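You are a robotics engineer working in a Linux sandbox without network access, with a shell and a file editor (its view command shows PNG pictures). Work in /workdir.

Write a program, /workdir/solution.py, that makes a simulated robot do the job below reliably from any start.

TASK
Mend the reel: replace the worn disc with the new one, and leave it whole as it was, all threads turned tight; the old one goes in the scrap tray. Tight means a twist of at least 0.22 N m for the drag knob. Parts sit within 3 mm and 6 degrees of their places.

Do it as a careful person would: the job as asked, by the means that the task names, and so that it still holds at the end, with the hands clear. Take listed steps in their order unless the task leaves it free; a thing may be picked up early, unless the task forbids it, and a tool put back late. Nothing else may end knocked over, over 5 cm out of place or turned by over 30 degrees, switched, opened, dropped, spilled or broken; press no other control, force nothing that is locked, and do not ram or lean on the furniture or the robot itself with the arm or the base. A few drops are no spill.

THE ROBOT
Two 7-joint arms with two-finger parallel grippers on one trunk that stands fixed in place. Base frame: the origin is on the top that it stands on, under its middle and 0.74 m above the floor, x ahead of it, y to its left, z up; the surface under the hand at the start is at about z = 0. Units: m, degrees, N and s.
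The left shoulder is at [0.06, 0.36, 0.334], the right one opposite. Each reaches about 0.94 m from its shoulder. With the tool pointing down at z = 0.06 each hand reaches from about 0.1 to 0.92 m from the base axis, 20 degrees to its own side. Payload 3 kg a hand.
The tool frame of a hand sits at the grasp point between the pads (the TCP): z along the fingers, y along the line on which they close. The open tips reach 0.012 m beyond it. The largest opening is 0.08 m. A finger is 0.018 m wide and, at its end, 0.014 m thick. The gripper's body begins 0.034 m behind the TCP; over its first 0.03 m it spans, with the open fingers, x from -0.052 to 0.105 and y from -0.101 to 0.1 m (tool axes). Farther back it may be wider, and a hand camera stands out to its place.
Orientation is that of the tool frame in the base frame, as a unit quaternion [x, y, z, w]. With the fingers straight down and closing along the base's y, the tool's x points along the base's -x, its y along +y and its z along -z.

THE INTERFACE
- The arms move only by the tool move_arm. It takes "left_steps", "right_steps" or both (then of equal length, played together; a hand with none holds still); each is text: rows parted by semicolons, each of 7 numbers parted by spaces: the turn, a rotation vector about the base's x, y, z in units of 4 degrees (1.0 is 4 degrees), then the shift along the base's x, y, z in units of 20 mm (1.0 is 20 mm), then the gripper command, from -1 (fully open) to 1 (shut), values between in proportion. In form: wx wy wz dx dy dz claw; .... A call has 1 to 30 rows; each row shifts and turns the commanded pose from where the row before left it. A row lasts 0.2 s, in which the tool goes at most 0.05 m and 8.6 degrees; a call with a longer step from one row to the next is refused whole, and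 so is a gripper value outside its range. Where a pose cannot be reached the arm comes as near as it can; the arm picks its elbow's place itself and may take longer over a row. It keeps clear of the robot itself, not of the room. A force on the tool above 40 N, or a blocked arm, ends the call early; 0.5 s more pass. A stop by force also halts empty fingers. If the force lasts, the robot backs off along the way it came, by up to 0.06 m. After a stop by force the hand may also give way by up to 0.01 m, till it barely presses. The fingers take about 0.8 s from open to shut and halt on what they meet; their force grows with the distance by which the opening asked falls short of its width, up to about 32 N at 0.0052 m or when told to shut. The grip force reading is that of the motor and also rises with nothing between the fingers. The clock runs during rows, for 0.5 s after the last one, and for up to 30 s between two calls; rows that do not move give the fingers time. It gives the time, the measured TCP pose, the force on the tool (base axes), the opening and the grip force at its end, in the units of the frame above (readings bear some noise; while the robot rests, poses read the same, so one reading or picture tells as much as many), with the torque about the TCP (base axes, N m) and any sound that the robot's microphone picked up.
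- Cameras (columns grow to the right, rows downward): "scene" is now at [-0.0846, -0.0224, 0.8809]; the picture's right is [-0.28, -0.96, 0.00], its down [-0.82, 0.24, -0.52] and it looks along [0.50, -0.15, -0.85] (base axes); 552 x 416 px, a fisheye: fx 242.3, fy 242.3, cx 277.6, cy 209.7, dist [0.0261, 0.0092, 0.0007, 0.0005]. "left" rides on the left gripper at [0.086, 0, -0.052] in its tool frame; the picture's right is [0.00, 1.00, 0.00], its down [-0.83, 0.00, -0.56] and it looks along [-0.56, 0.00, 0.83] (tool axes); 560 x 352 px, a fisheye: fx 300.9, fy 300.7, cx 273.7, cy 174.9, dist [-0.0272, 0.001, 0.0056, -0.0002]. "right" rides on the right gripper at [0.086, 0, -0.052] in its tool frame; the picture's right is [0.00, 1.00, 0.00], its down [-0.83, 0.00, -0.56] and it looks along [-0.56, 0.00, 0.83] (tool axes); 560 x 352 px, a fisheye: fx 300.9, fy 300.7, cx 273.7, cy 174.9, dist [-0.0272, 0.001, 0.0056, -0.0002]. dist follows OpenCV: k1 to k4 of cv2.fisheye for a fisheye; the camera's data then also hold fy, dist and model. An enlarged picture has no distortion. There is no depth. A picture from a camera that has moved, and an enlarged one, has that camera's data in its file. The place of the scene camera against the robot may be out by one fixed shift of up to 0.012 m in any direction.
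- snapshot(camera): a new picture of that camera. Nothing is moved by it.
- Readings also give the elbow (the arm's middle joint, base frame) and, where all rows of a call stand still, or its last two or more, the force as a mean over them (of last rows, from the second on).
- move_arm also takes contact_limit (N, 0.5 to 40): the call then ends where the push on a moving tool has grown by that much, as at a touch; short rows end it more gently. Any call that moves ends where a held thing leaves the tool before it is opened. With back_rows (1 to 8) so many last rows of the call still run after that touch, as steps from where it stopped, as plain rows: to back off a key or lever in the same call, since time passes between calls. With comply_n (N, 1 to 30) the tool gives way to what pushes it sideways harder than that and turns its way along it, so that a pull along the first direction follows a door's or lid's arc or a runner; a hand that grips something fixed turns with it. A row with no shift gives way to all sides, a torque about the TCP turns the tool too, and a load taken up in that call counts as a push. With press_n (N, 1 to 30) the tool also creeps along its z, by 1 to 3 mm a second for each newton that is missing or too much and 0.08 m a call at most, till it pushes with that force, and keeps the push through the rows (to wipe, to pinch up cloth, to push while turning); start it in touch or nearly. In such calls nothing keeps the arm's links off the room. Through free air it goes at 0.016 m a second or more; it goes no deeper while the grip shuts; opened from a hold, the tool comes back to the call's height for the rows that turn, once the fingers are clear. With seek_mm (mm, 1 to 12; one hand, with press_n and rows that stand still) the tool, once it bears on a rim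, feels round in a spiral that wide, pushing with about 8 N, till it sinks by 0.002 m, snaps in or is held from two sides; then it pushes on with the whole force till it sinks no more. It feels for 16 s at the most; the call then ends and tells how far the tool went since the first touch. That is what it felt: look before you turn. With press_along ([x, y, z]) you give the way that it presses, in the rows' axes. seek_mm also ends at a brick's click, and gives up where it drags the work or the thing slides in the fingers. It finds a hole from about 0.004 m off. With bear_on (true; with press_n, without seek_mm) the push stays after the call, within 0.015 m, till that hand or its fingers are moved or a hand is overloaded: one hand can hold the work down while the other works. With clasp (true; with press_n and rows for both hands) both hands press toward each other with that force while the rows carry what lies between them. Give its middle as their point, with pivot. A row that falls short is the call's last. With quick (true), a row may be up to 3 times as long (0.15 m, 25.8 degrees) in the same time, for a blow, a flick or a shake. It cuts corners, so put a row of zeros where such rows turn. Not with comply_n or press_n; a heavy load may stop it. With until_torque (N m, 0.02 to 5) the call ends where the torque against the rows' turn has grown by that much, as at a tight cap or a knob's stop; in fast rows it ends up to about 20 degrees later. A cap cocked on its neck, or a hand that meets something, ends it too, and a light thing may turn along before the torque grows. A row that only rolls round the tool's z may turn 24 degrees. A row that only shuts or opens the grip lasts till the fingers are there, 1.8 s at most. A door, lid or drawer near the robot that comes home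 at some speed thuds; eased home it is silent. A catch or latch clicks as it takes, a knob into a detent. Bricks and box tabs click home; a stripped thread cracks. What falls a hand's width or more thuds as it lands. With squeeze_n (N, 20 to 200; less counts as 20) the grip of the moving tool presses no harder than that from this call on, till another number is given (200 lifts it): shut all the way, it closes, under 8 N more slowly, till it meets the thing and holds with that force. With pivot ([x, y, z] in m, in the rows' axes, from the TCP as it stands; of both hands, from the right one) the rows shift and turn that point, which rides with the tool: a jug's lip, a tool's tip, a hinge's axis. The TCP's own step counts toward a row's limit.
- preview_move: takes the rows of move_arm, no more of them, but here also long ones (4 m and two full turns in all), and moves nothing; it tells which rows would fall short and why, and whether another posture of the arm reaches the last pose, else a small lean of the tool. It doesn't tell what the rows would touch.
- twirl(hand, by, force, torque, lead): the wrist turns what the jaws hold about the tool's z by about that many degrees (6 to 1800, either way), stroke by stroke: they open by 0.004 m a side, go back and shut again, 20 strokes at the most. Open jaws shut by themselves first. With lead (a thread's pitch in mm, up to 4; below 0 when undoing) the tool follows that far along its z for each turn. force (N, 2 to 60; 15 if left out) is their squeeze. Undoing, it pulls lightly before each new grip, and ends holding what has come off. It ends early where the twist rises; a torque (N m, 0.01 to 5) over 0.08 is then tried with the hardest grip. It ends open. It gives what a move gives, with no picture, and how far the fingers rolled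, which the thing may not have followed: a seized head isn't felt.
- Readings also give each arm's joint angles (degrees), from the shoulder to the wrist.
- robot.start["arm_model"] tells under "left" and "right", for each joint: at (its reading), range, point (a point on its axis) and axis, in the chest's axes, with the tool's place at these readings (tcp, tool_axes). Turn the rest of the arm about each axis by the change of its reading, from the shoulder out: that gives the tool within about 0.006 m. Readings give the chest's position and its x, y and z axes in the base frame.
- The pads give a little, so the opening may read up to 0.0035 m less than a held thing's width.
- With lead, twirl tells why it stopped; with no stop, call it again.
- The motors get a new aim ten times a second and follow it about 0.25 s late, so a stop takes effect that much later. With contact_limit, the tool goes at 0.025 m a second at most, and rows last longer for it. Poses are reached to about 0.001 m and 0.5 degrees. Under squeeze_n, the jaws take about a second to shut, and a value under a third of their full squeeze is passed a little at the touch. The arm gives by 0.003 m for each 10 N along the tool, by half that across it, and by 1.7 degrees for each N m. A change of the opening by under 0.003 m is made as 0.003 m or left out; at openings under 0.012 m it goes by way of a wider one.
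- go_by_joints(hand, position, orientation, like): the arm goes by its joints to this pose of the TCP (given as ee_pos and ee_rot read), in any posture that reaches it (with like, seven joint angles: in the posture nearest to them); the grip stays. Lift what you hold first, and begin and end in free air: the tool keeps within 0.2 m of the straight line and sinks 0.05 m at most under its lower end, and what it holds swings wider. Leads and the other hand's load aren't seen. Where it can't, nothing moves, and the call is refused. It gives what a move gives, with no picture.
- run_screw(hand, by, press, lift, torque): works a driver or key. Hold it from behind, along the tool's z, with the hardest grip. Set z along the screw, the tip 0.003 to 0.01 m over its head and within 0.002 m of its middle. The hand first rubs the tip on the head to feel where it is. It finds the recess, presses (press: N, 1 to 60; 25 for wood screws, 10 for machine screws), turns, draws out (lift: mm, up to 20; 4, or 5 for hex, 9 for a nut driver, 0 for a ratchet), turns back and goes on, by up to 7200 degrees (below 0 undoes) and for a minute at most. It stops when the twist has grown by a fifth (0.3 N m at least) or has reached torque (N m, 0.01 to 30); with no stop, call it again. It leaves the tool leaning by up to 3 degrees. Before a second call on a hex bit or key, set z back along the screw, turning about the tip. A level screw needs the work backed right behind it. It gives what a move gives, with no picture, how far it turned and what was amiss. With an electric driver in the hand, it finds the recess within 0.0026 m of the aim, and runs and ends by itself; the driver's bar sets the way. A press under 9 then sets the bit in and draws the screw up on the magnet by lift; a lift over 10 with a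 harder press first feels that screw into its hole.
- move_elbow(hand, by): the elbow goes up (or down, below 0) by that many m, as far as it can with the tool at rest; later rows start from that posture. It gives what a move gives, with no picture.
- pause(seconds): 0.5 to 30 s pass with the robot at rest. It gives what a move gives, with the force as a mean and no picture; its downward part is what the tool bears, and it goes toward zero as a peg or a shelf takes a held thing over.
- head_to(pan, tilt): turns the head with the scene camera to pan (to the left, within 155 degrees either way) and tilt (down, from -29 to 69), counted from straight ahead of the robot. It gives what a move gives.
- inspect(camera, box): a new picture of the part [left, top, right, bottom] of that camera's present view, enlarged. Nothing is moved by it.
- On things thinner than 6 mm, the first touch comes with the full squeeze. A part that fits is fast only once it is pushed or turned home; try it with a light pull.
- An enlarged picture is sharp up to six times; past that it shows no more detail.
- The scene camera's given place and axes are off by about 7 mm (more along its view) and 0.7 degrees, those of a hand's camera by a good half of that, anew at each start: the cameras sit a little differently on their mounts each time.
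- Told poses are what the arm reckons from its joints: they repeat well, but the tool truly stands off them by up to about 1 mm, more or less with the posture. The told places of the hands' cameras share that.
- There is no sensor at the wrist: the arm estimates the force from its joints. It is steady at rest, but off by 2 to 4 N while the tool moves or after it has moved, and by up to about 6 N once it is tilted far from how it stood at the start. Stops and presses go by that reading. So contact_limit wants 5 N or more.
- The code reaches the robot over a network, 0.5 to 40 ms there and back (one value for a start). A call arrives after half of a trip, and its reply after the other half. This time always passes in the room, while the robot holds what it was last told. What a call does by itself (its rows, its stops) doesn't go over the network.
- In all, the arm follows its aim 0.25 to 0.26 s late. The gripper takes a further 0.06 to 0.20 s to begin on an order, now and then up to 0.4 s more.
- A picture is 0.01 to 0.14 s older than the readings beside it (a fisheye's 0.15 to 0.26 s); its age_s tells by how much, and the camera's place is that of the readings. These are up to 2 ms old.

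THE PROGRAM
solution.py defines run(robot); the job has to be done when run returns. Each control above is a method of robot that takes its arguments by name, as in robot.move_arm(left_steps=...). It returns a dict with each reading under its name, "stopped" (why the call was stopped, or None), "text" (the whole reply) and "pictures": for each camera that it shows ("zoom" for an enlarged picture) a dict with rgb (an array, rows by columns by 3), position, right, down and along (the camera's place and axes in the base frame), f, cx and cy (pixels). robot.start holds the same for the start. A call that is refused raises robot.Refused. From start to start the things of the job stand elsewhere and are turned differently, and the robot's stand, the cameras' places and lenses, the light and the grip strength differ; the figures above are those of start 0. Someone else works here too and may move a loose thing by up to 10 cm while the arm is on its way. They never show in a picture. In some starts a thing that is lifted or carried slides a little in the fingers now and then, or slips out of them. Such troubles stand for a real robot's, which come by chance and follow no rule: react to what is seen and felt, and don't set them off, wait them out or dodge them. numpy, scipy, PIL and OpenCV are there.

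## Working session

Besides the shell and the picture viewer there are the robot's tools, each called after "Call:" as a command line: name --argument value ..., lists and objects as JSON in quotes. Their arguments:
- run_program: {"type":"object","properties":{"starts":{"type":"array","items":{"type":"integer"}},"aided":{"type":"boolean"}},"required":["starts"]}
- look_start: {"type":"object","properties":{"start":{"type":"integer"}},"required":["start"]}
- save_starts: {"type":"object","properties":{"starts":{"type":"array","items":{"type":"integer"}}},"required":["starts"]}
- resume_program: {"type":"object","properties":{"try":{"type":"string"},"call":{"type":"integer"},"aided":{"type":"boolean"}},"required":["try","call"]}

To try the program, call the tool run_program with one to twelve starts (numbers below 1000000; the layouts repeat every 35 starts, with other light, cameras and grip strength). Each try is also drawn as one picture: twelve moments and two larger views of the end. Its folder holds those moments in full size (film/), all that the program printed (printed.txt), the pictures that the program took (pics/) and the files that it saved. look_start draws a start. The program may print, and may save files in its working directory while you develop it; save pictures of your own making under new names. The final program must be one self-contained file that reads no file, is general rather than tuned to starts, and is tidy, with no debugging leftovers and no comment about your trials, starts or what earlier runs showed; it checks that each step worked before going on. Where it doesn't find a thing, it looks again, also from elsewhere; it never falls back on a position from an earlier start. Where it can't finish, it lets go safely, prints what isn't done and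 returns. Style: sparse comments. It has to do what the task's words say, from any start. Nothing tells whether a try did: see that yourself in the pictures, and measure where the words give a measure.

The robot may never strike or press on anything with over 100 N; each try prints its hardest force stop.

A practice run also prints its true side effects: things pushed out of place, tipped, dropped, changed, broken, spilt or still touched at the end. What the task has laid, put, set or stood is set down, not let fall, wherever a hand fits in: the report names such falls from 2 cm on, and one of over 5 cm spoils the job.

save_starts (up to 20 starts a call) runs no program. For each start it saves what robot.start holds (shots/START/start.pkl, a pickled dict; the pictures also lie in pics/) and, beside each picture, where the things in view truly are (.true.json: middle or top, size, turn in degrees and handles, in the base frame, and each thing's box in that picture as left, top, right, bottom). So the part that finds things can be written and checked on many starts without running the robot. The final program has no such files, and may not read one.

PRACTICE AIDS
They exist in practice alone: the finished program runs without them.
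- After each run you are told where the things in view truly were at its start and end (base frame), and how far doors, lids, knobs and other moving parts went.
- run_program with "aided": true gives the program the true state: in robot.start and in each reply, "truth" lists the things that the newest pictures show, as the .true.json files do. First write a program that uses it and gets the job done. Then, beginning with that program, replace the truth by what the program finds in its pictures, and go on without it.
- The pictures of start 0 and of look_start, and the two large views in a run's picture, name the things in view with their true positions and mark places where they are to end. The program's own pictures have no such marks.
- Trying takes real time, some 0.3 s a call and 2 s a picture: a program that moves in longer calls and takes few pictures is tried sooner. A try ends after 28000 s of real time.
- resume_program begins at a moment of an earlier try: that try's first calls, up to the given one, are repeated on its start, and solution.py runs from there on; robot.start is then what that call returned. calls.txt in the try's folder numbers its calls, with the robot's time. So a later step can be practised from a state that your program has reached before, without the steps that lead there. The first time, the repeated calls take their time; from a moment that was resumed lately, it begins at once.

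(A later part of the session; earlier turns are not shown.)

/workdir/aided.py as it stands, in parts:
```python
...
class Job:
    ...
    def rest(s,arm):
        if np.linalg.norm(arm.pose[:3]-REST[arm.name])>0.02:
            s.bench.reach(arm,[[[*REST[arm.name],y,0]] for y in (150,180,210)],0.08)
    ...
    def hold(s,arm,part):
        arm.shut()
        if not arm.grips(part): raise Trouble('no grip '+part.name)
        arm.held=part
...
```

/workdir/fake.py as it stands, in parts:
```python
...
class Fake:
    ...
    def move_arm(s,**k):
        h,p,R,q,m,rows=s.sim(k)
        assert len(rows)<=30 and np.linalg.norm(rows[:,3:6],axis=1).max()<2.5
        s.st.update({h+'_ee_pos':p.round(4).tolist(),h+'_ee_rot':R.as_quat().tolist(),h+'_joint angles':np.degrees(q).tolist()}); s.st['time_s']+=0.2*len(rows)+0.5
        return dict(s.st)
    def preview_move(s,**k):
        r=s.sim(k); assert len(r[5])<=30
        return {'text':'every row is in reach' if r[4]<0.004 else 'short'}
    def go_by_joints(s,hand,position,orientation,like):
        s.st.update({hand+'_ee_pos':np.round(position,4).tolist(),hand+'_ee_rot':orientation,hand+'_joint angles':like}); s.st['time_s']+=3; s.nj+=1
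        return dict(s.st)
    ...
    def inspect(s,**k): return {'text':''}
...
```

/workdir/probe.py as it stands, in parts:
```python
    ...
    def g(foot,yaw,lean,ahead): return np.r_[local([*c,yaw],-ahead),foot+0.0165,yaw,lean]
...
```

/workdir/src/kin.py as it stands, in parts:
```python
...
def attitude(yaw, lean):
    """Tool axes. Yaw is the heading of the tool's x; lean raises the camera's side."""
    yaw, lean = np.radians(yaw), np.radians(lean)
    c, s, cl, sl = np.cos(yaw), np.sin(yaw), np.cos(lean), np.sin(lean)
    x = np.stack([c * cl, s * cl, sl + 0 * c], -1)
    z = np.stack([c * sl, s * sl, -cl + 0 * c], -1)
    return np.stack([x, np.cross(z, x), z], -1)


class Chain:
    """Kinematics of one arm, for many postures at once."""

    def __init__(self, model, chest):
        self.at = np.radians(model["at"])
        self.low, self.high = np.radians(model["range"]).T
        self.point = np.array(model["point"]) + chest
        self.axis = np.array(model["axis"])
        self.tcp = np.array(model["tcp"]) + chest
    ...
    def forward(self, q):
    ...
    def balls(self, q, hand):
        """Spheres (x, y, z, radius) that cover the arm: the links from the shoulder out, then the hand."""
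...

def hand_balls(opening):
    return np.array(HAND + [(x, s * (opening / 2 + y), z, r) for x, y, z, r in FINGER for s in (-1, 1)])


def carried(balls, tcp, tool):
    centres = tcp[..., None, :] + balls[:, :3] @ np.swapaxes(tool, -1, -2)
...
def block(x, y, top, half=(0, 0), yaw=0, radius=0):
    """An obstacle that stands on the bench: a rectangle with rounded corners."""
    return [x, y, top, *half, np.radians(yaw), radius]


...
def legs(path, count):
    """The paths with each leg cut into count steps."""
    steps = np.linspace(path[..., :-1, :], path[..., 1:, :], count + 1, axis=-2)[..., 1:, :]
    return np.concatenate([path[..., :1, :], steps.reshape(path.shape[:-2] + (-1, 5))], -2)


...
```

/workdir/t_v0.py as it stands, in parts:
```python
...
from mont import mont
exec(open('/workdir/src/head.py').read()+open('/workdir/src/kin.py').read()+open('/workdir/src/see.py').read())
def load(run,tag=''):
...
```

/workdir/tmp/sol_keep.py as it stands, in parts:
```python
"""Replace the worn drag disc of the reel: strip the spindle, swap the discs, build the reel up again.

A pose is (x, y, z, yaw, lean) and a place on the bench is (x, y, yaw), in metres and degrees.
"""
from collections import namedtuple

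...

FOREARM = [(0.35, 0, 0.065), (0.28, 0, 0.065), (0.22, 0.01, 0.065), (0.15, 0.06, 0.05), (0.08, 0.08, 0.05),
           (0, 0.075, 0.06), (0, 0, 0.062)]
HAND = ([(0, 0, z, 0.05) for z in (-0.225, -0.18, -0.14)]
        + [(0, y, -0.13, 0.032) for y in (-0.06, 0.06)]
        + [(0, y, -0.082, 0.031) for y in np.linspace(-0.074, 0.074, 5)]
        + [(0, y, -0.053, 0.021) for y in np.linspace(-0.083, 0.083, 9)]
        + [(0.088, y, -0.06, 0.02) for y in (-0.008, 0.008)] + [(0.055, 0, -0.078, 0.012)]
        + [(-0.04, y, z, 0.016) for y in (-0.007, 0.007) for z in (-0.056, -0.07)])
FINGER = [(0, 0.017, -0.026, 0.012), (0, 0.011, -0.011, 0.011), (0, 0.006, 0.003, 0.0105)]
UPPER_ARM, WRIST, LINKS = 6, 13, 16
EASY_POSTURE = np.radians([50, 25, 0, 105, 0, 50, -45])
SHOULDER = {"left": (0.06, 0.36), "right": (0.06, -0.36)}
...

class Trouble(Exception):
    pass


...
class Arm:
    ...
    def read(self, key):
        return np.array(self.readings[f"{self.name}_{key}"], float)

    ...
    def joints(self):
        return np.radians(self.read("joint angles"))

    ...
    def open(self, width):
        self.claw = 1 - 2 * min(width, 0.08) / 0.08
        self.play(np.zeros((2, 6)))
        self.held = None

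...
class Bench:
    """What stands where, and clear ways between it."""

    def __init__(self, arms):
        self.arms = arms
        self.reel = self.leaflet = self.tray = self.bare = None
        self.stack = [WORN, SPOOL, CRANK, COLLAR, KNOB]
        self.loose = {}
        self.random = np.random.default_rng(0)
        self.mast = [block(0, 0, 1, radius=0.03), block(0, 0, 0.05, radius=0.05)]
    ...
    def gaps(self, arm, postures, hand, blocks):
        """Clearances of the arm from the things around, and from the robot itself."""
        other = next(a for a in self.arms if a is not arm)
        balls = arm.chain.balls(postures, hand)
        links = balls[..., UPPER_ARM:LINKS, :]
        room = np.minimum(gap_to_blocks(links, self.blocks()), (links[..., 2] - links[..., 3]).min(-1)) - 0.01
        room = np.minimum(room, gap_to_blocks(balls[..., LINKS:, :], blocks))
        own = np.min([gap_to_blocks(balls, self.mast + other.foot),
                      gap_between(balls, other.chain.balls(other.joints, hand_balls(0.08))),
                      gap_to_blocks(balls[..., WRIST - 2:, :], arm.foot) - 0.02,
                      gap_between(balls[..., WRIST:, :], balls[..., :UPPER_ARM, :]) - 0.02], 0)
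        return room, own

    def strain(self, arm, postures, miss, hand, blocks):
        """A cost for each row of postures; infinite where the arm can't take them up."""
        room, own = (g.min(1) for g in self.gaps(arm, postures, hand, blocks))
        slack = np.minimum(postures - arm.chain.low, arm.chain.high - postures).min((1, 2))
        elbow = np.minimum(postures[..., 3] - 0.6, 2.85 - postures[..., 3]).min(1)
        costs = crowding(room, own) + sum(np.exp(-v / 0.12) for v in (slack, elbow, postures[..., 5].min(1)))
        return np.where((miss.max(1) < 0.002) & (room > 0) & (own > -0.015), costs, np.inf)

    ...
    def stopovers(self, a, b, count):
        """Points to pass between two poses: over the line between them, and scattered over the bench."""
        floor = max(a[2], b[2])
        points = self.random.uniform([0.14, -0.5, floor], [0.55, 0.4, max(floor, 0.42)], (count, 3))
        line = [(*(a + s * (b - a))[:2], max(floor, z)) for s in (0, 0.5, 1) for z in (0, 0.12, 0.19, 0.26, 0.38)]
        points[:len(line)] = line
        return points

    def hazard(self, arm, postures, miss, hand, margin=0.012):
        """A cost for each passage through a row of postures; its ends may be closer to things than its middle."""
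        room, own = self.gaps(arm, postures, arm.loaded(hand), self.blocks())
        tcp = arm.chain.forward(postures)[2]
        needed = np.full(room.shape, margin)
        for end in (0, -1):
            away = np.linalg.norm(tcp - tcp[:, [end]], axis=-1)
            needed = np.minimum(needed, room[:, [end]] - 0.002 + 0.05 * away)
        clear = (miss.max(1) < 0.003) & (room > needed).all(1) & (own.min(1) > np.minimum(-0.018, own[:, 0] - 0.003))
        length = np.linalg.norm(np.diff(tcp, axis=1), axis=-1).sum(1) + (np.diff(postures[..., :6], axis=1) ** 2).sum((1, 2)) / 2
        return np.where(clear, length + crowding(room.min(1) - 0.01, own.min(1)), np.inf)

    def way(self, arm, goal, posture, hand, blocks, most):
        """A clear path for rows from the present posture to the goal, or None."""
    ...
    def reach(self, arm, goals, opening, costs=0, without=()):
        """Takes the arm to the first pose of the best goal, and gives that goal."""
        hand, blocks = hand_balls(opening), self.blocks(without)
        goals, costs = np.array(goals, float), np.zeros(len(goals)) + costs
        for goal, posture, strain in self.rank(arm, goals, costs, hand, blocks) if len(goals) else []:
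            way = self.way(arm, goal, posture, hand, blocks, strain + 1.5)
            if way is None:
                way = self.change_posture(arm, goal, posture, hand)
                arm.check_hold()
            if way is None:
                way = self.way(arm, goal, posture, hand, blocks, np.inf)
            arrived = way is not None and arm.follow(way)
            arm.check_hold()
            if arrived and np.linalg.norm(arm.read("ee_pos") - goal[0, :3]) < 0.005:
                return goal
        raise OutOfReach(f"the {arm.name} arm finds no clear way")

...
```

```bash
cd /workdir && cat > src/head.py <<'E'
"""Replace the worn drag disc of the reel: strip the spindle, swap the discs, build the reel up again.

A pose of a tool is (x, y, z, yaw, lean); a place of a thing is (x, y, yaw, z, tilt about x, tilt about y).
Units are metres and degrees, but radians for joints.
"""
from dataclasses import dataclass, replace

import cv2
import numpy as np
from scipy.spatial.transform import Rotation


class Trouble(Exception):
    """The job can't go on."""


class Mishap(Exception):
    """A step went wrong and can be tried again."""


class OutOfReach(Mishap):
    pass


# Geometry

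def wrap(angle, period=360):
    return (angle + period / 2) % period - period / 2


def apart(a, b):
    return np.hypot(a[0] - b[0], a[1] - b[1])


def local(place, x, y=0.0):
    """A point given in the frame of a place."""
    c, s = np.cos(np.radians(place[2])), np.sin(np.radians(place[2]))
    return np.array([place[0] + c * x - s * y, place[1] + s * x + c * y])


def foot(places):
    return places[..., [0, 1, 3]]


def raised(pose, height):
    return np.asarray(pose, float) + [0, 0, height, 0, 0]


def turned(pose, angle):
    return np.asarray(pose, float) + [0, 0, 0, angle, 0]


def rotation(vectors):
    v = np.asarray(vectors, float)
    return Rotation.from_rotvec(v.reshape(-1, 3)).as_matrix().reshape(v.shape + (3,))


def frames(places):
    angles = np.radians(places[..., [4, 5, 2]])
    return rotation(angles * [1, 1, 0]) @ rotation(angles * [0, 0, 1])


def attitude(yaw, lean):
    """Tool axes. Yaw is the heading of the tool's x; lean raises the camera's side."""
    yaw, lean = np.radians(yaw), np.radians(lean)
    c, s, cl, sl = np.cos(yaw), np.sin(yaw), np.cos(lean), np.sin(lean)
    x = np.stack([c * cl, s * cl, sl + 0 * c], -1)
    z = np.stack([c * sl, s * sl, -cl + 0 * c], -1)
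    return np.stack([x, np.cross(z, x), z], -1)


def legs(path, count):
    """The paths with each leg cut into count steps."""
    steps = np.linspace(path[..., :-1, :], path[..., 1:, :], count + 1, axis=-2)[..., 1:, :]
    return np.concatenate([path[..., :1, :], steps.reshape(path.shape[:-2] + (-1, 5))], -2)


def lattice(place, reach, step):
    axes = [p + s * np.arange(-round(r / s), round(r / s) + 1) if r else [p] for p, r, s in zip(place, reach, step)]
    return np.stack(np.meshgrid(*axes), -1).reshape(-1, len(axes))


def block(x, y, top, half=(0, 0), radius=0, yaw=0):
    """An obstacle that stands on the bench: a rectangle with rounded corners."""
    return [x, y, top, *half, radius, yaw]


def placed(blocks, place):
    return [block(*local(place, *b[:2]), b[2] + place[3], b[3:5], b[5], b[6] + place[2]) for b in blocks]


def flat_gap(points, obstacle):
    x, y, _, half_x, half_y, radius, yaw = np.float32(obstacle)
    dx, dy, c, s = points[..., 0] - x, points[..., 1] - y, np.cos(np.radians(yaw)), np.sin(np.radians(yaw))
    u = np.maximum(np.abs(dx * c + dy * s) - half_x, 0)
    v = np.maximum(np.abs(dy * c - dx * s) - half_y, 0)
    return np.sqrt(u * u + v * v) - radius


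def gap_to_blocks(balls, blocks):
    square = np.ones_like(balls[..., 0])
    for b in blocks:
        square = np.minimum(square, np.maximum(flat_gap(balls, b), 0) ** 2 + np.maximum(balls[..., 2] - b[2], 0) ** 2)
    return (np.sqrt(square) - balls[..., 3]).min(-1)


def gap_between(balls, others):
    a, b = balls[..., :3], np.swapaxes(others[..., :3], -1, -2)
    square = (a * a).sum(-1, keepdims=True) + (b * b).sum(-2, keepdims=True) - 2 * a @ b
    return (np.sqrt(np.abs(square)) - balls[..., 3:] - others[..., None, :, 3]).min((-1, -2))


def carried(balls, tcp, tool):
    centres = tcp[..., None, :] + balls[:, :3] @ np.swapaxes(tool, -1, -2)
    return np.concatenate([centres, np.broadcast_to(balls[:, 3:], centres[..., :1].shape)], -1).astype(np.float32)


def ring(radius, z, count, x=0.0, y=0.0):
    """Edge samples (point and direction) of a level circle."""
    c, s = np.cos(np.arange(count) * 2 * np.pi / count), np.sin(np.arange(count) * 2 * np.pi / count)
    return np.c_[x + radius * c, y + radius * s, z + 0 * c, -s, c, 0 * c]


def line(a, b, count):
    along = np.subtract(b, a)
    return np.c_[np.linspace(a, b, 2 * count + 1)[1::2], np.tile(along / np.linalg.norm(along), (count, 1))]


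def repeated(count, *edges):
    turns = rotation(np.outer(np.arange(count), [0, 0, 2 * np.pi / count]))
    return (np.concatenate(edges).reshape(-1, 3) @ turns).reshape(-1, 6)


def mirrored(*edges):
    return np.concatenate([e * [1, side, 1, 1, side, 1] for e in edges for side in (1, -1)])


E
cat > src/things.py <<'E'
# The things of the job, each in its own frame

@dataclass(eq=False)
class Thing:
    name: str
    solids: list
    edges: np.ndarray
    period: float  # the turn after which it looks the same; 0 if it is round
    patch: np.ndarray
    warmth: tuple  # the range of log(red / blue) over the patch


@dataclass(eq=False)
class Part(Thing):
    seat: float  # the height of its foot on the reel
    radius: float
    grip: float  # the height of the TCP over its foot
    width: float  # the opening that holds it
    flats: float = 0  # the turn from one pair of faces to the next; 0 if any yaw will do
    lean: float = 0


WARM, GREY, BLUE = (0.27, 9), (-0.6, 0.3), (-9, -0.25)
SPINDLE_TIP, CRANK_ARM = 0.107, 0.05
PITCH, THREAD = 0.001, 0.006
TRAY_HALF, TRAY_FLOOR = np.array([0.065, 0.05]), 0.004
LEAFLET_TOP = 0.265

KNOB = Part(
    "drag knob", seat=0.098, radius=0.022, grip=0.0205, width=0.040, flats=60,
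    solids=[block(0, 0, 0.023, radius=0.022)],
    edges=np.r_[ring(0.0106, 0.0225, 24),
                repeated(6, mirrored(line((0.0125, 0.0036, 0.02), (0.02, 0.0036, 0.02), 3)),
                         line((0.0207, -0.002, 0.0195), (0.0207, 0.002, 0.0195), 2))],
    period=60, patch=ring(0.008, 0.022, 6), warmth=GREY)
COLLAR = Part(
    "brass collar", seat=0.087, radius=0.0105, grip=0.014, width=0.0203,
    solids=[block(0, 0, 0.011, radius=0.0105)],
    edges=np.r_[ring(0.01, 0.011, 24), ring(0.0059, 0.011, 16), ring(0.0105, 0.001, 12)],
    period=0, patch=np.r_[ring(0.008, 0.011, 3), ring(0.008, 0.003, 6), ring(0, 0.009, 1)], warmth=WARM)
CRANK = Part(
    "crank", seat=0.078, radius=0.0125, grip=0.0138, width=0.0243, flats=180,
    solids=[block(0, 0, 0.009, radius=0.0125), block(0, 0, 0.006, (CRANK_ARM, 0), 0.007),
            *(block(x, 0, 0.026, radius=0.009) for x in (-CRANK_ARM, CRANK_ARM))],
    edges=np.r_[ring(0.0056, 0.009, 10), ring(0.0128, 0.009, 16),
                repeated(2, mirrored(line((0.015, 0.0064, 0.0052), (0.04, 0.0064, 0.0052), 4)),
                         ring(0.0082, 0.023, 10, CRANK_ARM), ring(0.005, 0.0265, 6, CRANK_ARM))],
    period=180, patch=line((-0.04, 0, 0.006), (0.04, 0, 0.006), 8), warmth=GREY)
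SPOOL = Part(
    "spool", seat=0.038, radius=0.051, grip=0.0395, width=0.0321,
    solids=[block(0, 0, 0.026, radius=0.051), block(0, 0, 0.04, radius=0.017)],
    edges=np.r_[repeated(10, ring(0.006, 0.0267, 5, 0.034)), ring(0.0508, 0.026, 24), ring(0.0168, 0.0397, 16),
                ring(0.006, 0.0397, 8)],
    period=36, patch=ring(0.013, 0.04, 6), warmth=GREY)
WORN = Part(
    "worn disc", seat=0.028, radius=0.027, grip=0.0165, width=0.053, lean=35,
    solids=[block(0, 0, 0.01, radius=0.027)],
    edges=np.r_[ring(0.0266, 0.01, 32), ring(0.0123, 0.01, 20), ring(0.0102, 0.01, 12), ring(0.0058, 0.009, 12)],
    period=0, patch=ring(0.019, 0.01, 6), warmth=GREY)
NEW = replace(WORN, name="new disc", warmth=WARM)
BUILD = [NEW, SPOOL, CRANK, COLLAR, KNOB]
PARTS = [WORN, *BUILD]

RAILINGS = [block(0.5, 0, 0.18, (0.1, 1)), block(0, -0.69, 0.18, (1, 0.1))]
REEL = Thing(
    "reel",
    solids=[block(0, 0, 0.02, (0.075, 0.085)), block(0, 0, 0.028, radius=0.057), block(0, 0, SPINDLE_TIP, radius=0.005),
            block(0.066, 0, 0.056, (0.009, 0.04)), block(-0.057, 0, 0.062, (0, 0.016), 0.003), *RAILINGS],
    edges=np.r_[ring(0.0508, 0.064, 30),
                repeated(2, line((0.075, -0.08, 0.019), (0.075, 0.08, 0.019), 10),
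                         line((-0.07, 0.085, 0.019), (0.07, 0.085, 0.019), 10),
                         mirrored(ring(0.0048, 0.021, 6, 0.0625, 0.0725)))],
    period=180, patch=ring(0.045, 0.064, 6), warmth=GREY)
TRAY = Thing(
    "scrap tray",
    solids=[*(block(x, 0, 0.022, (0, 0.048), 0.002) for x in (-0.063, 0.063)),
            *(block(0, y, 0.022, (0.063, 0), 0.002) for y in (-0.048, 0.048))],
    edges=repeated(2, line((0.065, -0.042, 0.021), (0.065, 0.042, 0.021), 14),
                   line((-0.057, 0.05, 0.021), (0.057, 0.05, 0.021), 18)),
    period=180, patch=mirrored(line((-0.06, 0.038, 0.015), (0.06, 0.038, 0.015), 4)), warmth=BLUE)
LEAFLET = Thing(
    "leaflet",
    solids=[block(0.0965 + 0.0077 * i, 0, LEAFLET_TOP * (i + 1) / 10, (0.0965 - 0.0077 * i, 0.215)) for i in range(10)],
    edges=np.r_[line((0, -0.21, 0.003), (0, 0.21, 0.003), 30),
                line((0.154, -0.21, LEAFLET_TOP), (0.154, 0.21, LEAFLET_TOP), 20),
                mirrored(line((0, 0.21, 0), (0.154, 0.21, LEAFLET_TOP), 20))],
    period=90, patch=line((0.05, -0.2, 0.1), (0.05, 0.2, 0.1), 8), warmth=GREY)


E
cat > src/see.py <<'E'
# Seeing

LIKENESS = 0.45
FINGERTIP = np.r_[line((8.8, 2, 9.1), (8.8, 13, 9.1), 7), line((8.8, 2, -5.8), (8.8, 8, -5.8), 4),
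                  line((-8.8, 1, -5.6), (-8.8, 7, -5.6), 4), line((8, 8.3, -5.5), (-8, 8.3, -5.5), 6),
                  line((8.8, 9.3, 9), (8.8, 9.3, -5), 8), line((8.8, 14.2, 9), (8.8, 14.2, -5), 6)]
FINGERTIP[:, :3] /= 1000


def sample(image, at, outside=0):
    return cv2.remap(image, np.float32(at.real), np.float32(at.imag), cv2.INTER_LINEAR, borderValue=outside)


def batches(places):
    return np.array_split(places, len(places) // 4000 + 1)


class View:
    """An enlarged picture. Pixel positions and directions are complex numbers."""

    def __init__(self, picture, position, axes):
        self.picture, self.position, self.axes = picture, position, axes
        colour = np.log(cv2.GaussianBlur(np.float32(picture["rgb"]), (0, 0), 0.7) + 20)
        across, down = (cv2.Sobel(colour, -1, *order, scale=1 / 8) for order in ((1, 0), (0, 1)))
        self.tensor = np.stack([across ** 2 - down ** 2, 2 * across * down, across ** 2 + down ** 2], 2).sum(3)
        self.warmth = colour[..., 0] - colour[..., 2]

    def pixel(self, place):
        """The size of a pixel at that place."""
        return np.linalg.norm(foot(place) - self.position) / self.picture["f"]

    def project(self, points, places):
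        turn, shift = np.float32(self.axes.T @ frames(places)), np.float32((foot(places) - self.position) @ self.axes)
        x, y, z = np.moveaxis(np.tensordot(turn, np.float32(points).T, 1) + shift[..., None], -2, 0)
        scale = self.picture["f"] / np.maximum(z, 0.001)
        return (self.picture["cx"] + x * scale) + 1j * (self.picture["cy"] + y * scale)

    def has_colour(self, thing, places):
        warmth = np.concatenate([sample(self.warmth, self.project(thing.patch[:, :3], some), np.nan).mean(1)
                                 for some in batches(places)])
        return (warmth > thing.warmth[0]) & (warmth < thing.warmth[1])

    def likeness(self, thing, places, blur):
        """How well the thing's edges, at each of the places, run along edges of the picture: 1 at best, 0 by chance."""
        blur = max(blur / self.pixel(places.mean(0)), 0.6)
        tensor = cv2.GaussianBlur(self.tensor, (0, 0), blur) * np.float32(1 + blur)
        found = tensor[..., :2] / (tensor[..., 2:] + 0.04 * np.sqrt(tensor[..., 2:]) + 1e-4)
        points, along = np.split(thing.edges, 2, 1)
        scores = np.zeros(len(places))
        for some in batches(np.flatnonzero(self.has_colour(thing, places))):
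            if len(some):
                at, ahead = np.split(self.project(np.r_[points, points + 0.001 * along], places[some]), 2, 1)
                normal = 1j * (ahead - at) / (np.abs(ahead - at) + 1e-6)
                scores[some] = (sample(found, at).view(np.complex64)[..., 0] * normal.conj() ** 2).real.mean(1)
        return scores

    def match(self, thing, places, step):
        """The best match near the given places, which lie a step apart, and its likeness."""
        step, random = np.array(step, float), np.random.default_rng(0)
        pace, seeds = foot(step).max(), []
        places = places[np.argsort(-self.likeness(thing, places, pace / 2))[:3000]]
        while len(seeds) < 32 and len(places):
            seeds.append(places[0])
            places = places[(np.abs(places - places[0]) > 1.5 * step + 1e-6).any(1)]
        seeds = np.array(seeds)
        for size in np.geomspace(0.6, min(0.3 * self.pixel(seeds[0]) / pace, 0.2), 14):
            trials = seeds[:, None] + size * step * np.r_[np.zeros((1, 6)), random.normal(size=(79, 6))]
            scores = self.likeness(thing, trials.reshape(-1, 6), 0.7 * size * pace).reshape(-1, 80)
            order = np.argsort(-scores.max(1))[:max(len(seeds) * 4 // 5, 4)]
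            seeds = trials[order, scores.argmax(1)[order]]
        return seeds[0], scores.max()

    def seek(self, thing, near, reach, ground=None):
        """The best match of the upright thing within reach of a place."""
        pace = max(np.linalg.norm(thing.edges[:, :2], axis=1).mean() / 10, 0.002)
        step = [pace, pace, 8 * (thing.period > 0), 0, 0, 0]
        places = lattice(near * [1, 1, 1, 1, 0, 0], [reach, reach, thing.period / 2, 0, 0, 0], step)
        places = ground(thing, places) if ground else places
        return self.match(thing, places, step) if len(places) else (near, 0)


class Camera:
    """A camera, with its position and axes on what carries it: an arm's tool, or else the base."""

    def __init__(self, robot, name, picture, arm=None):
        self.robot, self.name, self.lens, self.arm = robot, name, picture, arm
        origin, frame = self.carrier()
        self.position = (picture["position"] - origin) @ frame
        self.axes = frame.T @ np.array([picture[key] for key in ("right", "down", "along")]).T
        self.calibrated = False

    def carrier(self):
        return (self.arm.read("ee_pos"), self.arm.tool) if self.arm else (np.zeros(3), np.eye(3))

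    def look(self, point, radius):
        origin, frame = self.carrier()
        position, axes = origin + frame @ self.position, frame @ self.axes
        ray, size = (point - position) @ axes, np.array(self.lens["rgb"].shape[1::-1])
        aside = np.linalg.norm(ray[:2]) + 1e-9
        middle = [self.lens["cx"], self.lens["cy"]] + self.lens["f"] * np.arctan2(aside, ray[2]) * ray[:2] / aside
        half = np.clip(self.lens["f"] * np.arctan2(radius, np.linalg.norm(ray)), 46, size.min() / 2)
        middle = np.clip(middle, half, size - half)
        box = [int(round(v)) for v in np.r_[middle - half, middle + half]]
        return View(self.robot.inspect(camera=self.name, box=box)["pictures"]["zoom"], position, axes)

    def calibrate(self):
        """Finds where a hand's camera sits from where it sees the fingers."""
        before, step, shifts = self.arm.read("opening"), np.array([1, 1, 0, 1, 0, 0]) * 0.0015, []
        for opening in (0.032, 0.044, before):
            self.arm.open(opening)
            tcp, tool = self.carrier()
            tips = mirrored(FINGERTIP + [0, self.arm.read("opening") / 2, 0, 0, 0, 0]).reshape(-1, 3) @ tool.T
            fingers = Thing("fingers", [], tips.reshape(-1, 6), 0, tips[:1], (-9, 9))
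            near = lattice([*tcp[:2], 0, tcp[2], 0, 0], 10 * step, step)
            place, likeness = self.look(tcp, 0.055).match(fingers, near, step)
            if likeness > LIKENESS:
                shifts.append((foot(place) - tcp) @ tool)
        if shifts:
            self.position, self.calibrated = self.position - np.median(shifts, 0), True


E
python3 - <<'E'
src=open('/workdir/old/src/kin.py').read()
chain=src[src.index('class Chain'):src.index('def hand_balls')]
head=open('/workdir/old/src/head.py').read()
consts=head[head.index('FOREARM ='):head.index('class Trouble')]
open('/workdir/src/kin.py','w').write('# The arms\n\n'+consts+'''def hand_balls(opening):
    return np.array(HAND + [(x, s * (opening / 2 + y), z, r) for x, y, z, r in FINGER for s in (-1, 1)])


'''+chain)
E
cat src/kin.py | head -30
```

```text
# The arms

FOREARM = [(0.35, 0, 0.065), (0.28, 0, 0.065), (0.22, 0.01, 0.065), (0.15, 0.06, 0.05), (0.08, 0.08, 0.05),
           (0, 0.075, 0.06), (0, 0, 0.062)]
HAND = ([(0, 0, z, 0.05) for z in (-0.225, -0.18, -0.14)]
        + [(0, y, -0.13, 0.032) for y in (-0.06, 0.06)]
        + [(0, y, -0.082, 0.031) for y in np.linspace(-0.074, 0.074, 5)]
        + [(0, y, -0.053, 0.021) for y in np.linspace(-0.083, 0.083, 9)]
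        + [(0.088, y, -0.06, 0.02) for y in (-0.008, 0.008)] + [(0.055, 0, -0.078, 0.012)]
        + [(-0.04, y, z, 0.016) for y in (-0.007, 0.007) for z in (-0.056, -0.07)])
FINGER = [(0, 0.017, -0.026, 0.012), (0, 0.011, -0.011, 0.011), (0, 0.006, 0.003, 0.0105)]
UPPER_ARM, WRIST, LINKS = 6, 13, 16
EASY_POSTURE = np.radians([50, 25, 0, 105, 0, 50, -45])
SHOULDER = {"left": (0.06, 0.36), "right": (0.06, -0.36)}
REST = {"left": (0.34, 0.52, 0.44), "right": (0.28, -0.58, 0.44)}


def hand_balls(opening):
    return np.array(HAND + [(x, s * (opening / 2 + y), z, r) for x, y, z, r in FINGER for s in (-1, 1)])


class Chain:
    """Kinematics of one arm, for many postures at once."""

    def __init__(self, model, chest):
        self.at = np.radians(model["at"])
        self.low, self.high = np.radians(model["range"]).T
        self.point = np.array(model["point"]) + chest
        self.axis = np.array(model["axis"])
        self.tcp = np.array(model["tcp"]) + chest
```

```bash
cd /workdir && cat > src/arm.py <<'E'
@dataclass
class Hold:
    """How a part sits in the fingers."""
    part: Part
    lean: float
    ahead: float  # from the TCP to its axis
    twist: float = 0  # its yaw less the tool's
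    droop: float = 0  # how much lower its rim hangs for being askew

    def pose(self, place, yaw):
        """The tool's pose with the part at that place."""
        height = place[3] + self.part.grip + 0.003 * (self.lean > self.part.lean)
        return np.r_[local([*place[:2], yaw], -self.ahead), height, yaw, self.lean]

    def balls(self):
        """Spheres round the part's foot, in tool axes."""
        part = self.part
        rim = ring(part.radius - 0.008, 0, 12)[:, :3]
        spine = np.outer(np.linspace(-1, 1, 7), [CRANK_ARM if part is CRANK else part.radius / 2, 0, 0])
        centres = np.r_[rim, rim / 2, spine] + [self.ahead, 0, 0.008 - part.grip]
        return np.c_[centres @ attitude(0, self.lean), np.full(len(centres), 0.012)]


class Arm:
    def __init__(self, robot, name, readings):
        self.robot, self.name, self.readings = robot, name, readings
        self.chain = Chain(robot.start["arm_model"][name], np.array(readings["chest position"]))
        self.camera = Camera(robot, name, robot.start["pictures"][name], self)
        self.claw, self.hold = -1.0, None
        self.aim, self.aim_tool = self.read("ee_pos"), self.tool
        x, y = SHOULDER[name]
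        self.foot = [block(x, y, 0.33, radius=0.06), block(x - 0.04, y, 0.14, (0.04, 0), 0.075)]

    def read(self, key):
        return np.array(self.readings[f"{self.name}_{key}"], float)

    @property
    def joints(self):
        return np.radians(self.read("joint angles"))

    @property
    def tool(self):
        return Rotation.from_quat(self.read("ee_rot")).as_matrix()

    @property
    def height(self):
        return self.read("ee_pos")[2]

    @property
    def pose(self):
        """The commanded pose, from which all rows count."""
        x = self.aim_tool[:, 0]
        return np.r_[self.aim, np.degrees([np.arctan2(x[1], x[0]), np.arcsin(x[2])])]

    def grips(self, part):
        return abs(self.read("opening") - part.width) < 0.003

    def update(self, reply, by_rows=True):
        """Takes in the reply to a move; tells whether the move ran to its end."""
        self.readings.update(reply)
        done = not reply["stopped"] and "out of reach" not in reply["text"]
        if not (done and by_rows):
            self.aim, self.aim_tool = self.read("ee_pos"), self.tool
        if self.hold and (self.read("opening") < 0.6 * self.hold.part.width or self.read("gripper_force") < 8):
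            part, self.hold = self.hold.part, None
            raise Dropped(part, self.read("ee_pos"))
        return done

    def steps(self, poses):
        poses = np.array(poses)
        tools = np.concatenate([[self.aim_tool], attitude(poses[:, 3], poses[:, 4])])
        turns = Rotation.from_matrix(tools[1:] @ tools[:-1].transpose(0, 2, 1)).as_rotvec(degrees=True)
        return np.c_[turns, np.diff([self.aim, *poses[:, :3]], axis=0)]

    def rows(self, steps):
        rows = np.c_[steps / [4, 4, 4, 0.02, 0.02, 0.02], np.full(len(steps), self.claw)]
        return {f"{self.name}_steps": "; ".join(" ".join(f"{v:.4f}" for v in row) for row in rows)}

    def play(self, steps, **options):
        """Runs the steps (turn in degrees, shift in metres); tells whether all of them ran."""
        for some in np.split(np.array(steps, float), range(30, len(steps), 30)):
            reply = self.robot.move_arm(**self.rows(some), **options)
            for step in some:
                self.aim, self.aim_tool = self.aim + step[3:], rotation(np.radians(step[:3])) @ self.aim_tool
            if not self.update(reply, "press_n" not in options):
                return False
        return True

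    def can_follow(self, path):
        try:
            return "short" not in self.robot.preview_move(**self.rows(self.steps(legs(path, 3))))["text"]
        except self.robot.Refused:
            return False

    def follow(self, path, step=None, **options):
        poses, step = [], step or (0.016 if self.hold else 0.026)
        for a, b in zip(path, path[1:]):
            length, turn = np.linalg.norm(b[:3] - a[:3]), np.linalg.norm(b[3:] - a[3:])
            if length or turn or not poses:
                poses += [*np.linspace(a, b, int(max(length / step, turn / 7.5)) + 2)[1:], b]
        done = self.play(self.steps(poses), **options)
        if not options:
            self.aim = (self.aim + self.read("ee_pos")) / 2
        return done

    def take_posture(self, pose, joints):
        orientation = Rotation.from_matrix(attitude(*pose[3:])).as_quat()
        try:
            reply = self.robot.go_by_joints(hand=self.name, position=pose[:3].tolist(),
                                            orientation=orientation.tolist(), like=np.degrees(joints).tolist())
        except self.robot.Refused:
            return False
        return self.update(reply, by_rows=False)

    def nearest(self, pose):
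        return turned(pose, 360 * round((self.pose[3] - pose[3]) / 360))

    def move(self, pose, step=None, **options):
        return self.follow([self.pose, self.nearest(pose)], step, **options)

    def lower(self, pose):
        """Lines up over the pose and sinks to it, unless something is in the way."""
        pose = self.nearest(pose)
        return self.follow([self.pose, raised(pose, 0.8 * (self.aim[2] - pose[2])), pose], 0.004, contact_limit=8)

    def lift(self, height):
        return self.move(raised(self.pose, height - self.aim[2]), 0.005, contact_limit=12)

    def press(self, **options):
        """Presses down for a moment; tells whether the tool sank."""
        before = self.height
        self.play(np.zeros((8, 6)), press_n=8, press_along=[0, 0, -1], **options)
        return self.height < before - 0.002

    def set_down(self, height):
        """Sinks till the held part bears, which it should at that height; gives how much higher it does."""
        for _ in range(4):
            self.move(raised(self.pose, height - SLIDE - self.aim[2]), 0.002, contact_limit=6)
            if self.height < height + 0.0015 or not self.press():
                break
        return self.height - height

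    def roll(self, angle, rate, **options):
        """Turns about the upright tool's axis and follows the thread."""
        count = int(abs(angle) / rate) + 1
        return self.play(np.tile([0, 0, angle, 0, 0, angle / 360 * PITCH], (count, 1)) / count, **options)

    def swing(self, pose, angle):
        """Turns the open hand by about that angle, to a pose nearby."""
        angle += wrap(pose[3] - self.pose[3] - angle)
        count = int(abs(angle) / 24) + 1
        self.play([*self.steps([turned(pose, -angle)]), *[[0, 0, angle / count, 0, 0, 0]] * count, [0] * 6])
        self.aim = (self.aim + self.read("ee_pos")) / 2

    def open(self, width):
        self.claw, self.hold = 1 - 2 * min(width, 0.08) / 0.08, None
        self.play(np.zeros((2, 6)))

    def shut(self, squeeze=30):
        self.claw = 1.0
        self.play(np.zeros((3, 6)), squeeze_n=squeeze)


E
python3 - <<'E'
import re
p='/workdir/src/head.py'; s=open(p).read()
s=s.replace('''class OutOfReach(Mishap):
    pass
''','''class OutOfReach(Mishap):
    pass


class Dropped(Mishap):
    def __init__(self, part, point):
        super().__init__(f"the {part.name} left the fingers")
        self.part, self.point = part, point
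''')
open(p,'w').write(s)
p='/workdir/src/kin.py'; s=open(p).read()
s=s.replace('''0.44)}

''','''0.44)}
SLIDE = 0.009  # how far a part may have slid down in the fingers

''',1)
open(p,'w').write(s)
E
cat > src/plan.py <<'E'
# Finding clear ways

def crowding(room, own):
    return np.exp(-room / 0.012) + np.exp(-own / 0.015)


class Bench:
    """What stands where, and clear ways between it."""

    def __init__(self, arms):
        self.arms = arms
        self.places, self.reserved, self.shunned = {}, {}, []
        self.random = np.random.default_rng(0)
        self.mast = [block(0, 0, 1, radius=0.03), block(0, 0, 0.05, radius=0.05)]
        self.trunk = self.mast + [b for arm in arms for b in arm.foot]

    @property
    def reel(self):
        return self.places[REEL]

    @property
    def stack(self):
        """The parts on the spindle, from the bottom up."""
        threaded = [part for part in PARTS if part in self.places and apart(self.places[part], self.reel) < 0.003]
        return sorted(threaded, key=lambda part: self.places[part][3])

    def blocks(self, without=None):
        found = [b for thing, place in self.places.items() if thing is not without for b in placed(thing.solids, place)]
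        return found if LEAFLET in self.places else found + [block(0, 0, LEAFLET_TOP, (2, 2))]

    def around(self, part, place):
        """What is in the way of a hand that handles the part at that place."""
        return [b for b in self.blocks(part) if b[2] > place[3] + 0.003 and apart(b, place) > 0.006]

    def grid(self, step):
        """Places all over the part of the bench that belongs to the job."""
        u, v = lattice([-0.03, 0], [0.27, 0.45], [step, step]).T
        return np.c_[local(self.reel, u, v).T, np.tile([self.reel[2], 0, 0, 0], (len(u), 1))]

    def ground(self, thing, places):
        """Those of the places where the thing can stand, each at the height of what lies there."""
        places[:, 3] = 0
        for b in self.blocks(thing) if thing in PARTS else []:
            if min(b[3:5]) + b[5] > 0.01:
                places[:, 3] = np.maximum(places[:, 3], b[2] * (flat_gap(places, b) <= 0))
        return places[places[:, 3] < SPINDLE_TIP]

    def gaps(self, arm, postures, hand, blocks):
        """Clearances of the arm from the things around, and from the robot itself."""
        other = next(a for a in self.arms if a is not arm)
        balls = arm.chain.balls(postures, hand)
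        links = balls[..., UPPER_ARM:LINKS, :]
        room = np.minimum(gap_to_blocks(links, self.blocks()), (links[..., 2] - links[..., 3]).min(-1)) - 0.01
        room = np.minimum(room, gap_to_blocks(balls[..., LINKS:, :], blocks))
        own = np.min([gap_to_blocks(balls, self.mast + other.foot),
                      gap_between(balls, other.chain.balls(other.joints, hand_balls(0.08))),
                      gap_to_blocks(balls[..., WRIST - 2:, :], arm.foot) - 0.02,
                      gap_between(balls[..., WRIST:, :], balls[..., :UPPER_ARM, :]) - 0.02], 0)
        return room, own

    def strain(self, arm, postures, miss, hand, blocks):
        """A cost for each row of postures; infinite where the arm can't take them up."""
        room, own = (g.min(1) for g in self.gaps(arm, postures, hand, blocks))
        slack = np.minimum(postures - arm.chain.low, arm.chain.high - postures).min((1, 2))
        elbow = np.minimum(postures[..., 3] - 0.6, 2.85 - postures[..., 3]).min(1)
        costs = crowding(room, own) + sum(np.exp(-v / 0.12) for v in (slack, elbow, postures[..., 5].min(1)))
        return np.where((miss.max(1) < 0.002) & (room > 0) & (own > -0.015), costs, np.inf)

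    def rank(self, arm, goals, costs, hand, blocks):
        """The goals that the arm can take up, best first, each with a posture, its own cost and its strain.

        A goal is a row of poses that the arm is to pass through.
        """
        if not len(goals):
            return []
        goals, costs = np.array(goals, float), np.zeros(len(goals)) + costs
        balls = carried(hand, goals[..., :3], attitude(goals[..., 3], goals[..., 4]))
        room, own = gap_to_blocks(balls, blocks).min(1), gap_to_blocks(balls, self.trunk).min(1)
        keep = [i for i in np.argsort(costs + crowding(room, own)) if room[i] > 0 and own[i] > 0][:120]
        if not keep:
            return []
        keep, back, swivel = (a.ravel() for a in np.meshgrid(keep, [0, 360], [-0.7, -0.35, 0, 0.35, 0.7]))
        goals, costs = goals[keep], costs[keep]
        _, _, tcp, tool = arm.chain.forward(EASY_POSTURE)
        start = np.r_[tcp, np.degrees(np.arctan2(tool[1, 0], tool[0, 0])), 0]
        goals[..., 3] += (start[3] + (goals[:, 0, 3] - start[3]) % 360 - back - goals[:, 0, 3])[:, None]
        first = arm.chain.follow(EASY_POSTURE, np.linspace(start, goals[:, 0], 6, axis=1), swivel)[0][:, -1]
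        postures, miss = arm.chain.follow(first, legs(goals, 5))
        strain, fit = np.full(len(goals), np.inf), miss.max(1) < 0.002
        strain[fit] = self.strain(arm, postures[fit], miss[fit], hand, blocks)
        totals, best = costs + strain + 0.2 * np.abs(swivel) + np.abs(first - arm.joints)[:, 6] / 25, []
        while len(best) < 8 and totals.min() < np.inf:
            i = totals.argmin()
            best.append((goals[i], first[i], costs[i], strain[i]))
            totals[np.abs(first - first[i]).max(1) < 0.3] = np.inf
        return best

    def stopovers(self, a, b, count):
        """Points to pass between two poses: over the line between them, and scattered over the bench."""
        floor = max(a[2], b[2])
        points = self.random.uniform([0.14, -0.5, floor - 0.1], [0.55, 0.4, max(floor, 0.42)], (count, 3))
        direct = [(*(a + s * (b - a))[:2], z) for s in (0, 0.5, 1) for z in (0, 0.12, 0.19, 0.26, 0.38)]
        points[:len(direct)] = direct
        return np.maximum(points, [-1, -1, floor])

    def passing(self, arm, postures):
        """Clearances of the arm with its fingers and its load as they are now."""
        hand = hand_balls(arm.read("opening"))
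        return self.gaps(arm, postures, np.r_[hand, arm.hold.balls()] if arm.hold else hand, self.blocks())

    def hazard(self, arm, postures, miss):
        """A cost for each passage through a row of postures; its ends may be closer to things than its middle."""
        room, own = self.passing(arm, postures)
        tcp = arm.chain.forward(postures)[2]
        needed = np.full(room.shape, 0.012)
        for end in (0, -1):
            away = np.linalg.norm(tcp - tcp[:, [end]], axis=-1)
            needed = np.minimum(needed, room[:, [end]] - 0.002 + 0.05 * away)
        clear = (miss.max(1) < 0.003) & (room > needed).all(1) & (own.min(1) > np.minimum(-0.018, own[:, 0] - 0.003))
        lengths = np.linalg.norm(np.diff(tcp, axis=1), axis=-1)
        if arm.hold:
            leaflet = flat_gap(tcp[:, 1:], placed(LEAFLET.solids, self.places[LEAFLET])[0]) - arm.hold.part.radius
            lengths *= 1 + 15 * tcp[:, 1:, 2] + 10 * (leaflet < 0.01)
        swings = (np.diff(postures[..., :6], axis=1) ** 2).sum((1, 2)) / 2
        return np.where(clear, lengths.sum(1) + swings + crowding(room.min(1) - 0.01, own.min(1)), np.inf)

    def ways(self, arm, goal, posture, hand, blocks, most):
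        """The best clear paths for rows from here through the goal, with their costs, that end in no more strain."""
        here = arm.pose
        tools = arm.chain.forward(np.linspace(arm.joints, posture, 20))[3]
        turn = wrap(np.diff(np.degrees(np.arctan2(tools[:, 1, 0], tools[:, 0, 0])))).sum()
        goal = turned(goal, 360 * np.round((here[3] + turn - goal[0, 3]) / 360))
        paths = []
        for point in self.stopovers(here, goal[0], 50):
            for share, rise in ((0.5, (1, 1)), (0, (1, 1)), (0, self.random.random(2))):
                up, over = (raised(p, r * (point[2] - p[2])) for p, r in zip((here, goal[0]), rise))
                turns = [np.r_[point, (here + s * (goal[0] - here))[3:]] for s in (share, 1 - share)]
                paths.append([here, up, *turns, over, *goal])
        paths = np.array(paths)
        postures, miss = arm.chain.follow(arm.joints, legs(paths, 12))
        strain = self.strain(arm, postures[:, 60::2], miss[:, 60:], hand, blocks)
        fit = np.flatnonzero(strain < most)
        costs = strain[fit] + self.hazard(arm, postures[fit, :61], miss[fit]) if len(fit) else []
        return [(costs[i], paths[fit[i]]) for i in np.argsort(costs)[:4] if costs[i] < np.inf]

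    def travel(self, arm, paths, end):
        """Follows, up to the pose numbered end, the first of the paths that the arm can follow; gives the rest."""
        for path in paths:
            if arm.can_follow(path):
                if not arm.follow(path[:end + 1]) or np.linalg.norm(arm.read("ee_pos") - path[end, :3]) > 0.005:
                    raise Mishap(f"the {arm.name} arm was held up")
                return path[end:]

    def change_posture(self, arm, goal, posture):
        """Goes by rows into free air, by the joints to a posture that suits the goal, and by rows to the goal."""
        points, ends = self.stopovers(arm.pose, goal[0], 120), []
        for pose, joints in ((arm.pose, arm.joints), (goal[0], posture)):
            paths = np.array([[pose, raised(pose, rise * (p[2] - pose[2])), [*p, pose[3], lean * pose[4]]]
                              for p in points for rise, lean in ((1, 1), self.random.random(2))])
            postures, miss = arm.chain.follow(joints, legs(paths, 12))
            last = postures[:, -1]
            room, own = self.passing(arm, last)
            slack = np.minimum(last - arm.chain.low, arm.chain.high - last).min(1)
            costs = self.hazard(arm, postures, miss) + crowding(room - 0.04, own - 0.02)
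            costs[(room < 0.04) | (own < 0.01) | (slack < 0.1)] = np.inf
            order = np.argsort(costs)[:np.isfinite(costs).sum()]
            ends.append([(costs[i], paths[i], last[i]) for i in np.r_[order[:8], order[8:80:6]]])
        pairs = [(a, b) for a in ends[0] for b in ends[1]]
        if not pairs:
            return None
        room, own = (g.min(1) for g in self.passing(arm, np.array([np.linspace(a[2], b[2], 25) for a, b in pairs])))
        costs = np.array([a[0] + b[0] + np.linalg.norm(a[1][2, :3] - b[1][2, :3]) for a, b in pairs])
        costs += crowding(room - 0.05, own - 0.01)
        for i in [i for i in np.argsort(costs) if room[i] > 0.035 and own[i] > 0][:10]:
            (_, out, _), (_, back, joints) = pairs[i]
            if self.travel(arm, [out], 2) is not None:
                changed = arm.take_posture(back[-1], joints)
                return self.travel(arm, [np.r_[back[::-1], goal[1:]]], 2) if changed else None

    def reach(self, arm, goals, opening, costs=0, blocks=None):
        """Takes the arm to the first pose of the best goal, and gives that goal."""
        hand, blocks = hand_balls(opening), blocks or self.blocks()
        ranked = self.rank(arm, goals, costs, hand, blocks)

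        def by_rows(choices, most):
            ways = [(cost + more, path) for goal, posture, cost, _ in choices
                    for more, path in self.ways(arm, goal, posture, hand, blocks, most)]
            return self.travel(arm, [path for _, path in sorted(ways, key=lambda way: way[0])], 5)

        reached = by_rows(ranked[:4], ranked[0][3] + 1.2) if ranked else None
        for choice in ranked:
            if reached is None:
                reached = self.change_posture(arm, *choice[:2])
            if reached is None:
                reached = by_rows([choice], np.inf)
        if reached is None:
            raise OutOfReach(f"the {arm.name} arm finds no clear way")
        return reached

    def headroom(self, arm):
        """The height, straight above the tool, at which the hand and its load are free."""
        hand = np.r_[hand_balls(arm.read("opening")), arm.hold.balls() if arm.hold else np.zeros((0, 4))]
        points = arm.aim + np.outer(np.arange(0, 0.11, 0.005), [0, 0, 1])
        gaps = gap_to_blocks(carried(hand, points, arm.tool), self.blocks() + [block(0, 0, 0.03, (2, 2))])
        return points[np.minimum(gaps, 0.012).argmax(), 2]

    def free_spots(self, part):
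        """Places on the bare bench where the left arm can take a part up again, and a cost for each."""
        others = self.blocks(part) + self.trunk + self.shunned + placed([block(0, 0, 0, TRAY_HALF)], self.places[TRAY])
        others += [b for p, place in self.reserved.items() if p is not part for b in placed(p.solids, place)]
        others += [block(*place[:2], 0, radius=0.045) for p, place in self.places.items() if p in (NEW, WORN)]
        places = np.concatenate([self.grid(0.02) + [0, 0, yaw, 0, 0, 0] for yaw in range(0, 360, 45)])
        ends = np.stack([local(places.T, s * CRANK_ARM * (part is CRANK)).T for s in (-1, 0, 1)], 1)
        gap = np.min([flat_gap(ends, b).min(1) for b in others], 0) - part.radius
        reach = apart(places.T, SHOULDER["left"])
        costs = apart(places.T, self.reel) + np.exp(-gap / 0.015) + 0.05 * self.random.random(len(places))
        costs += np.exp((0.33 - reach) / 0.04) + np.exp((reach - 0.78) / 0.04)
        costs += np.exp(1 - np.min([flat_gap(places, b) for b in self.trunk], 0) / 0.06)
        keep = (gap > 0.012) & (reach > 0.32) & (reach < 0.78)
        return places[keep], costs[keep]


E
```

```text
(no output)
```

```bash
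cd /workdir && wc -l src/*.py && tail -5 src/plan.py && tail -6 src/arm.py && grep -n "SLIDE\|class Dropped" src/*.py && cat src/head.py src/things.py src/see.py src/kin.py src/arm.py src/plan.py > tmp/x.py && python3 tmp/x.py && echo ok
```

```text
  163 src/arm.py
  143 src/head.py
   84 src/kin.py
  222 src/plan.py
  121 src/see.py
   89 src/things.py
  822 total
        costs += np.exp(1 - np.min([flat_gap(places, b) for b in self.trunk], 0) / 0.06)
        keep = (gap > 0.012) & (reach > 0.32) & (reach < 0.78)
        return places[keep], costs[keep]



    def shut(self, squeeze=30):
        self.claw = 1.0
        self.play(np.zeros((3, 6)), squeeze_n=squeeze)


src/arm.py:138:            self.move(raised(self.pose, height - SLIDE - self.aim[2]), 0.002, contact_limit=6)
src/head.py:25:class Dropped(Mishap):
src/kin.py:16:SLIDE = 0.009  # how far a part may have slid down in the fingers
ok
```

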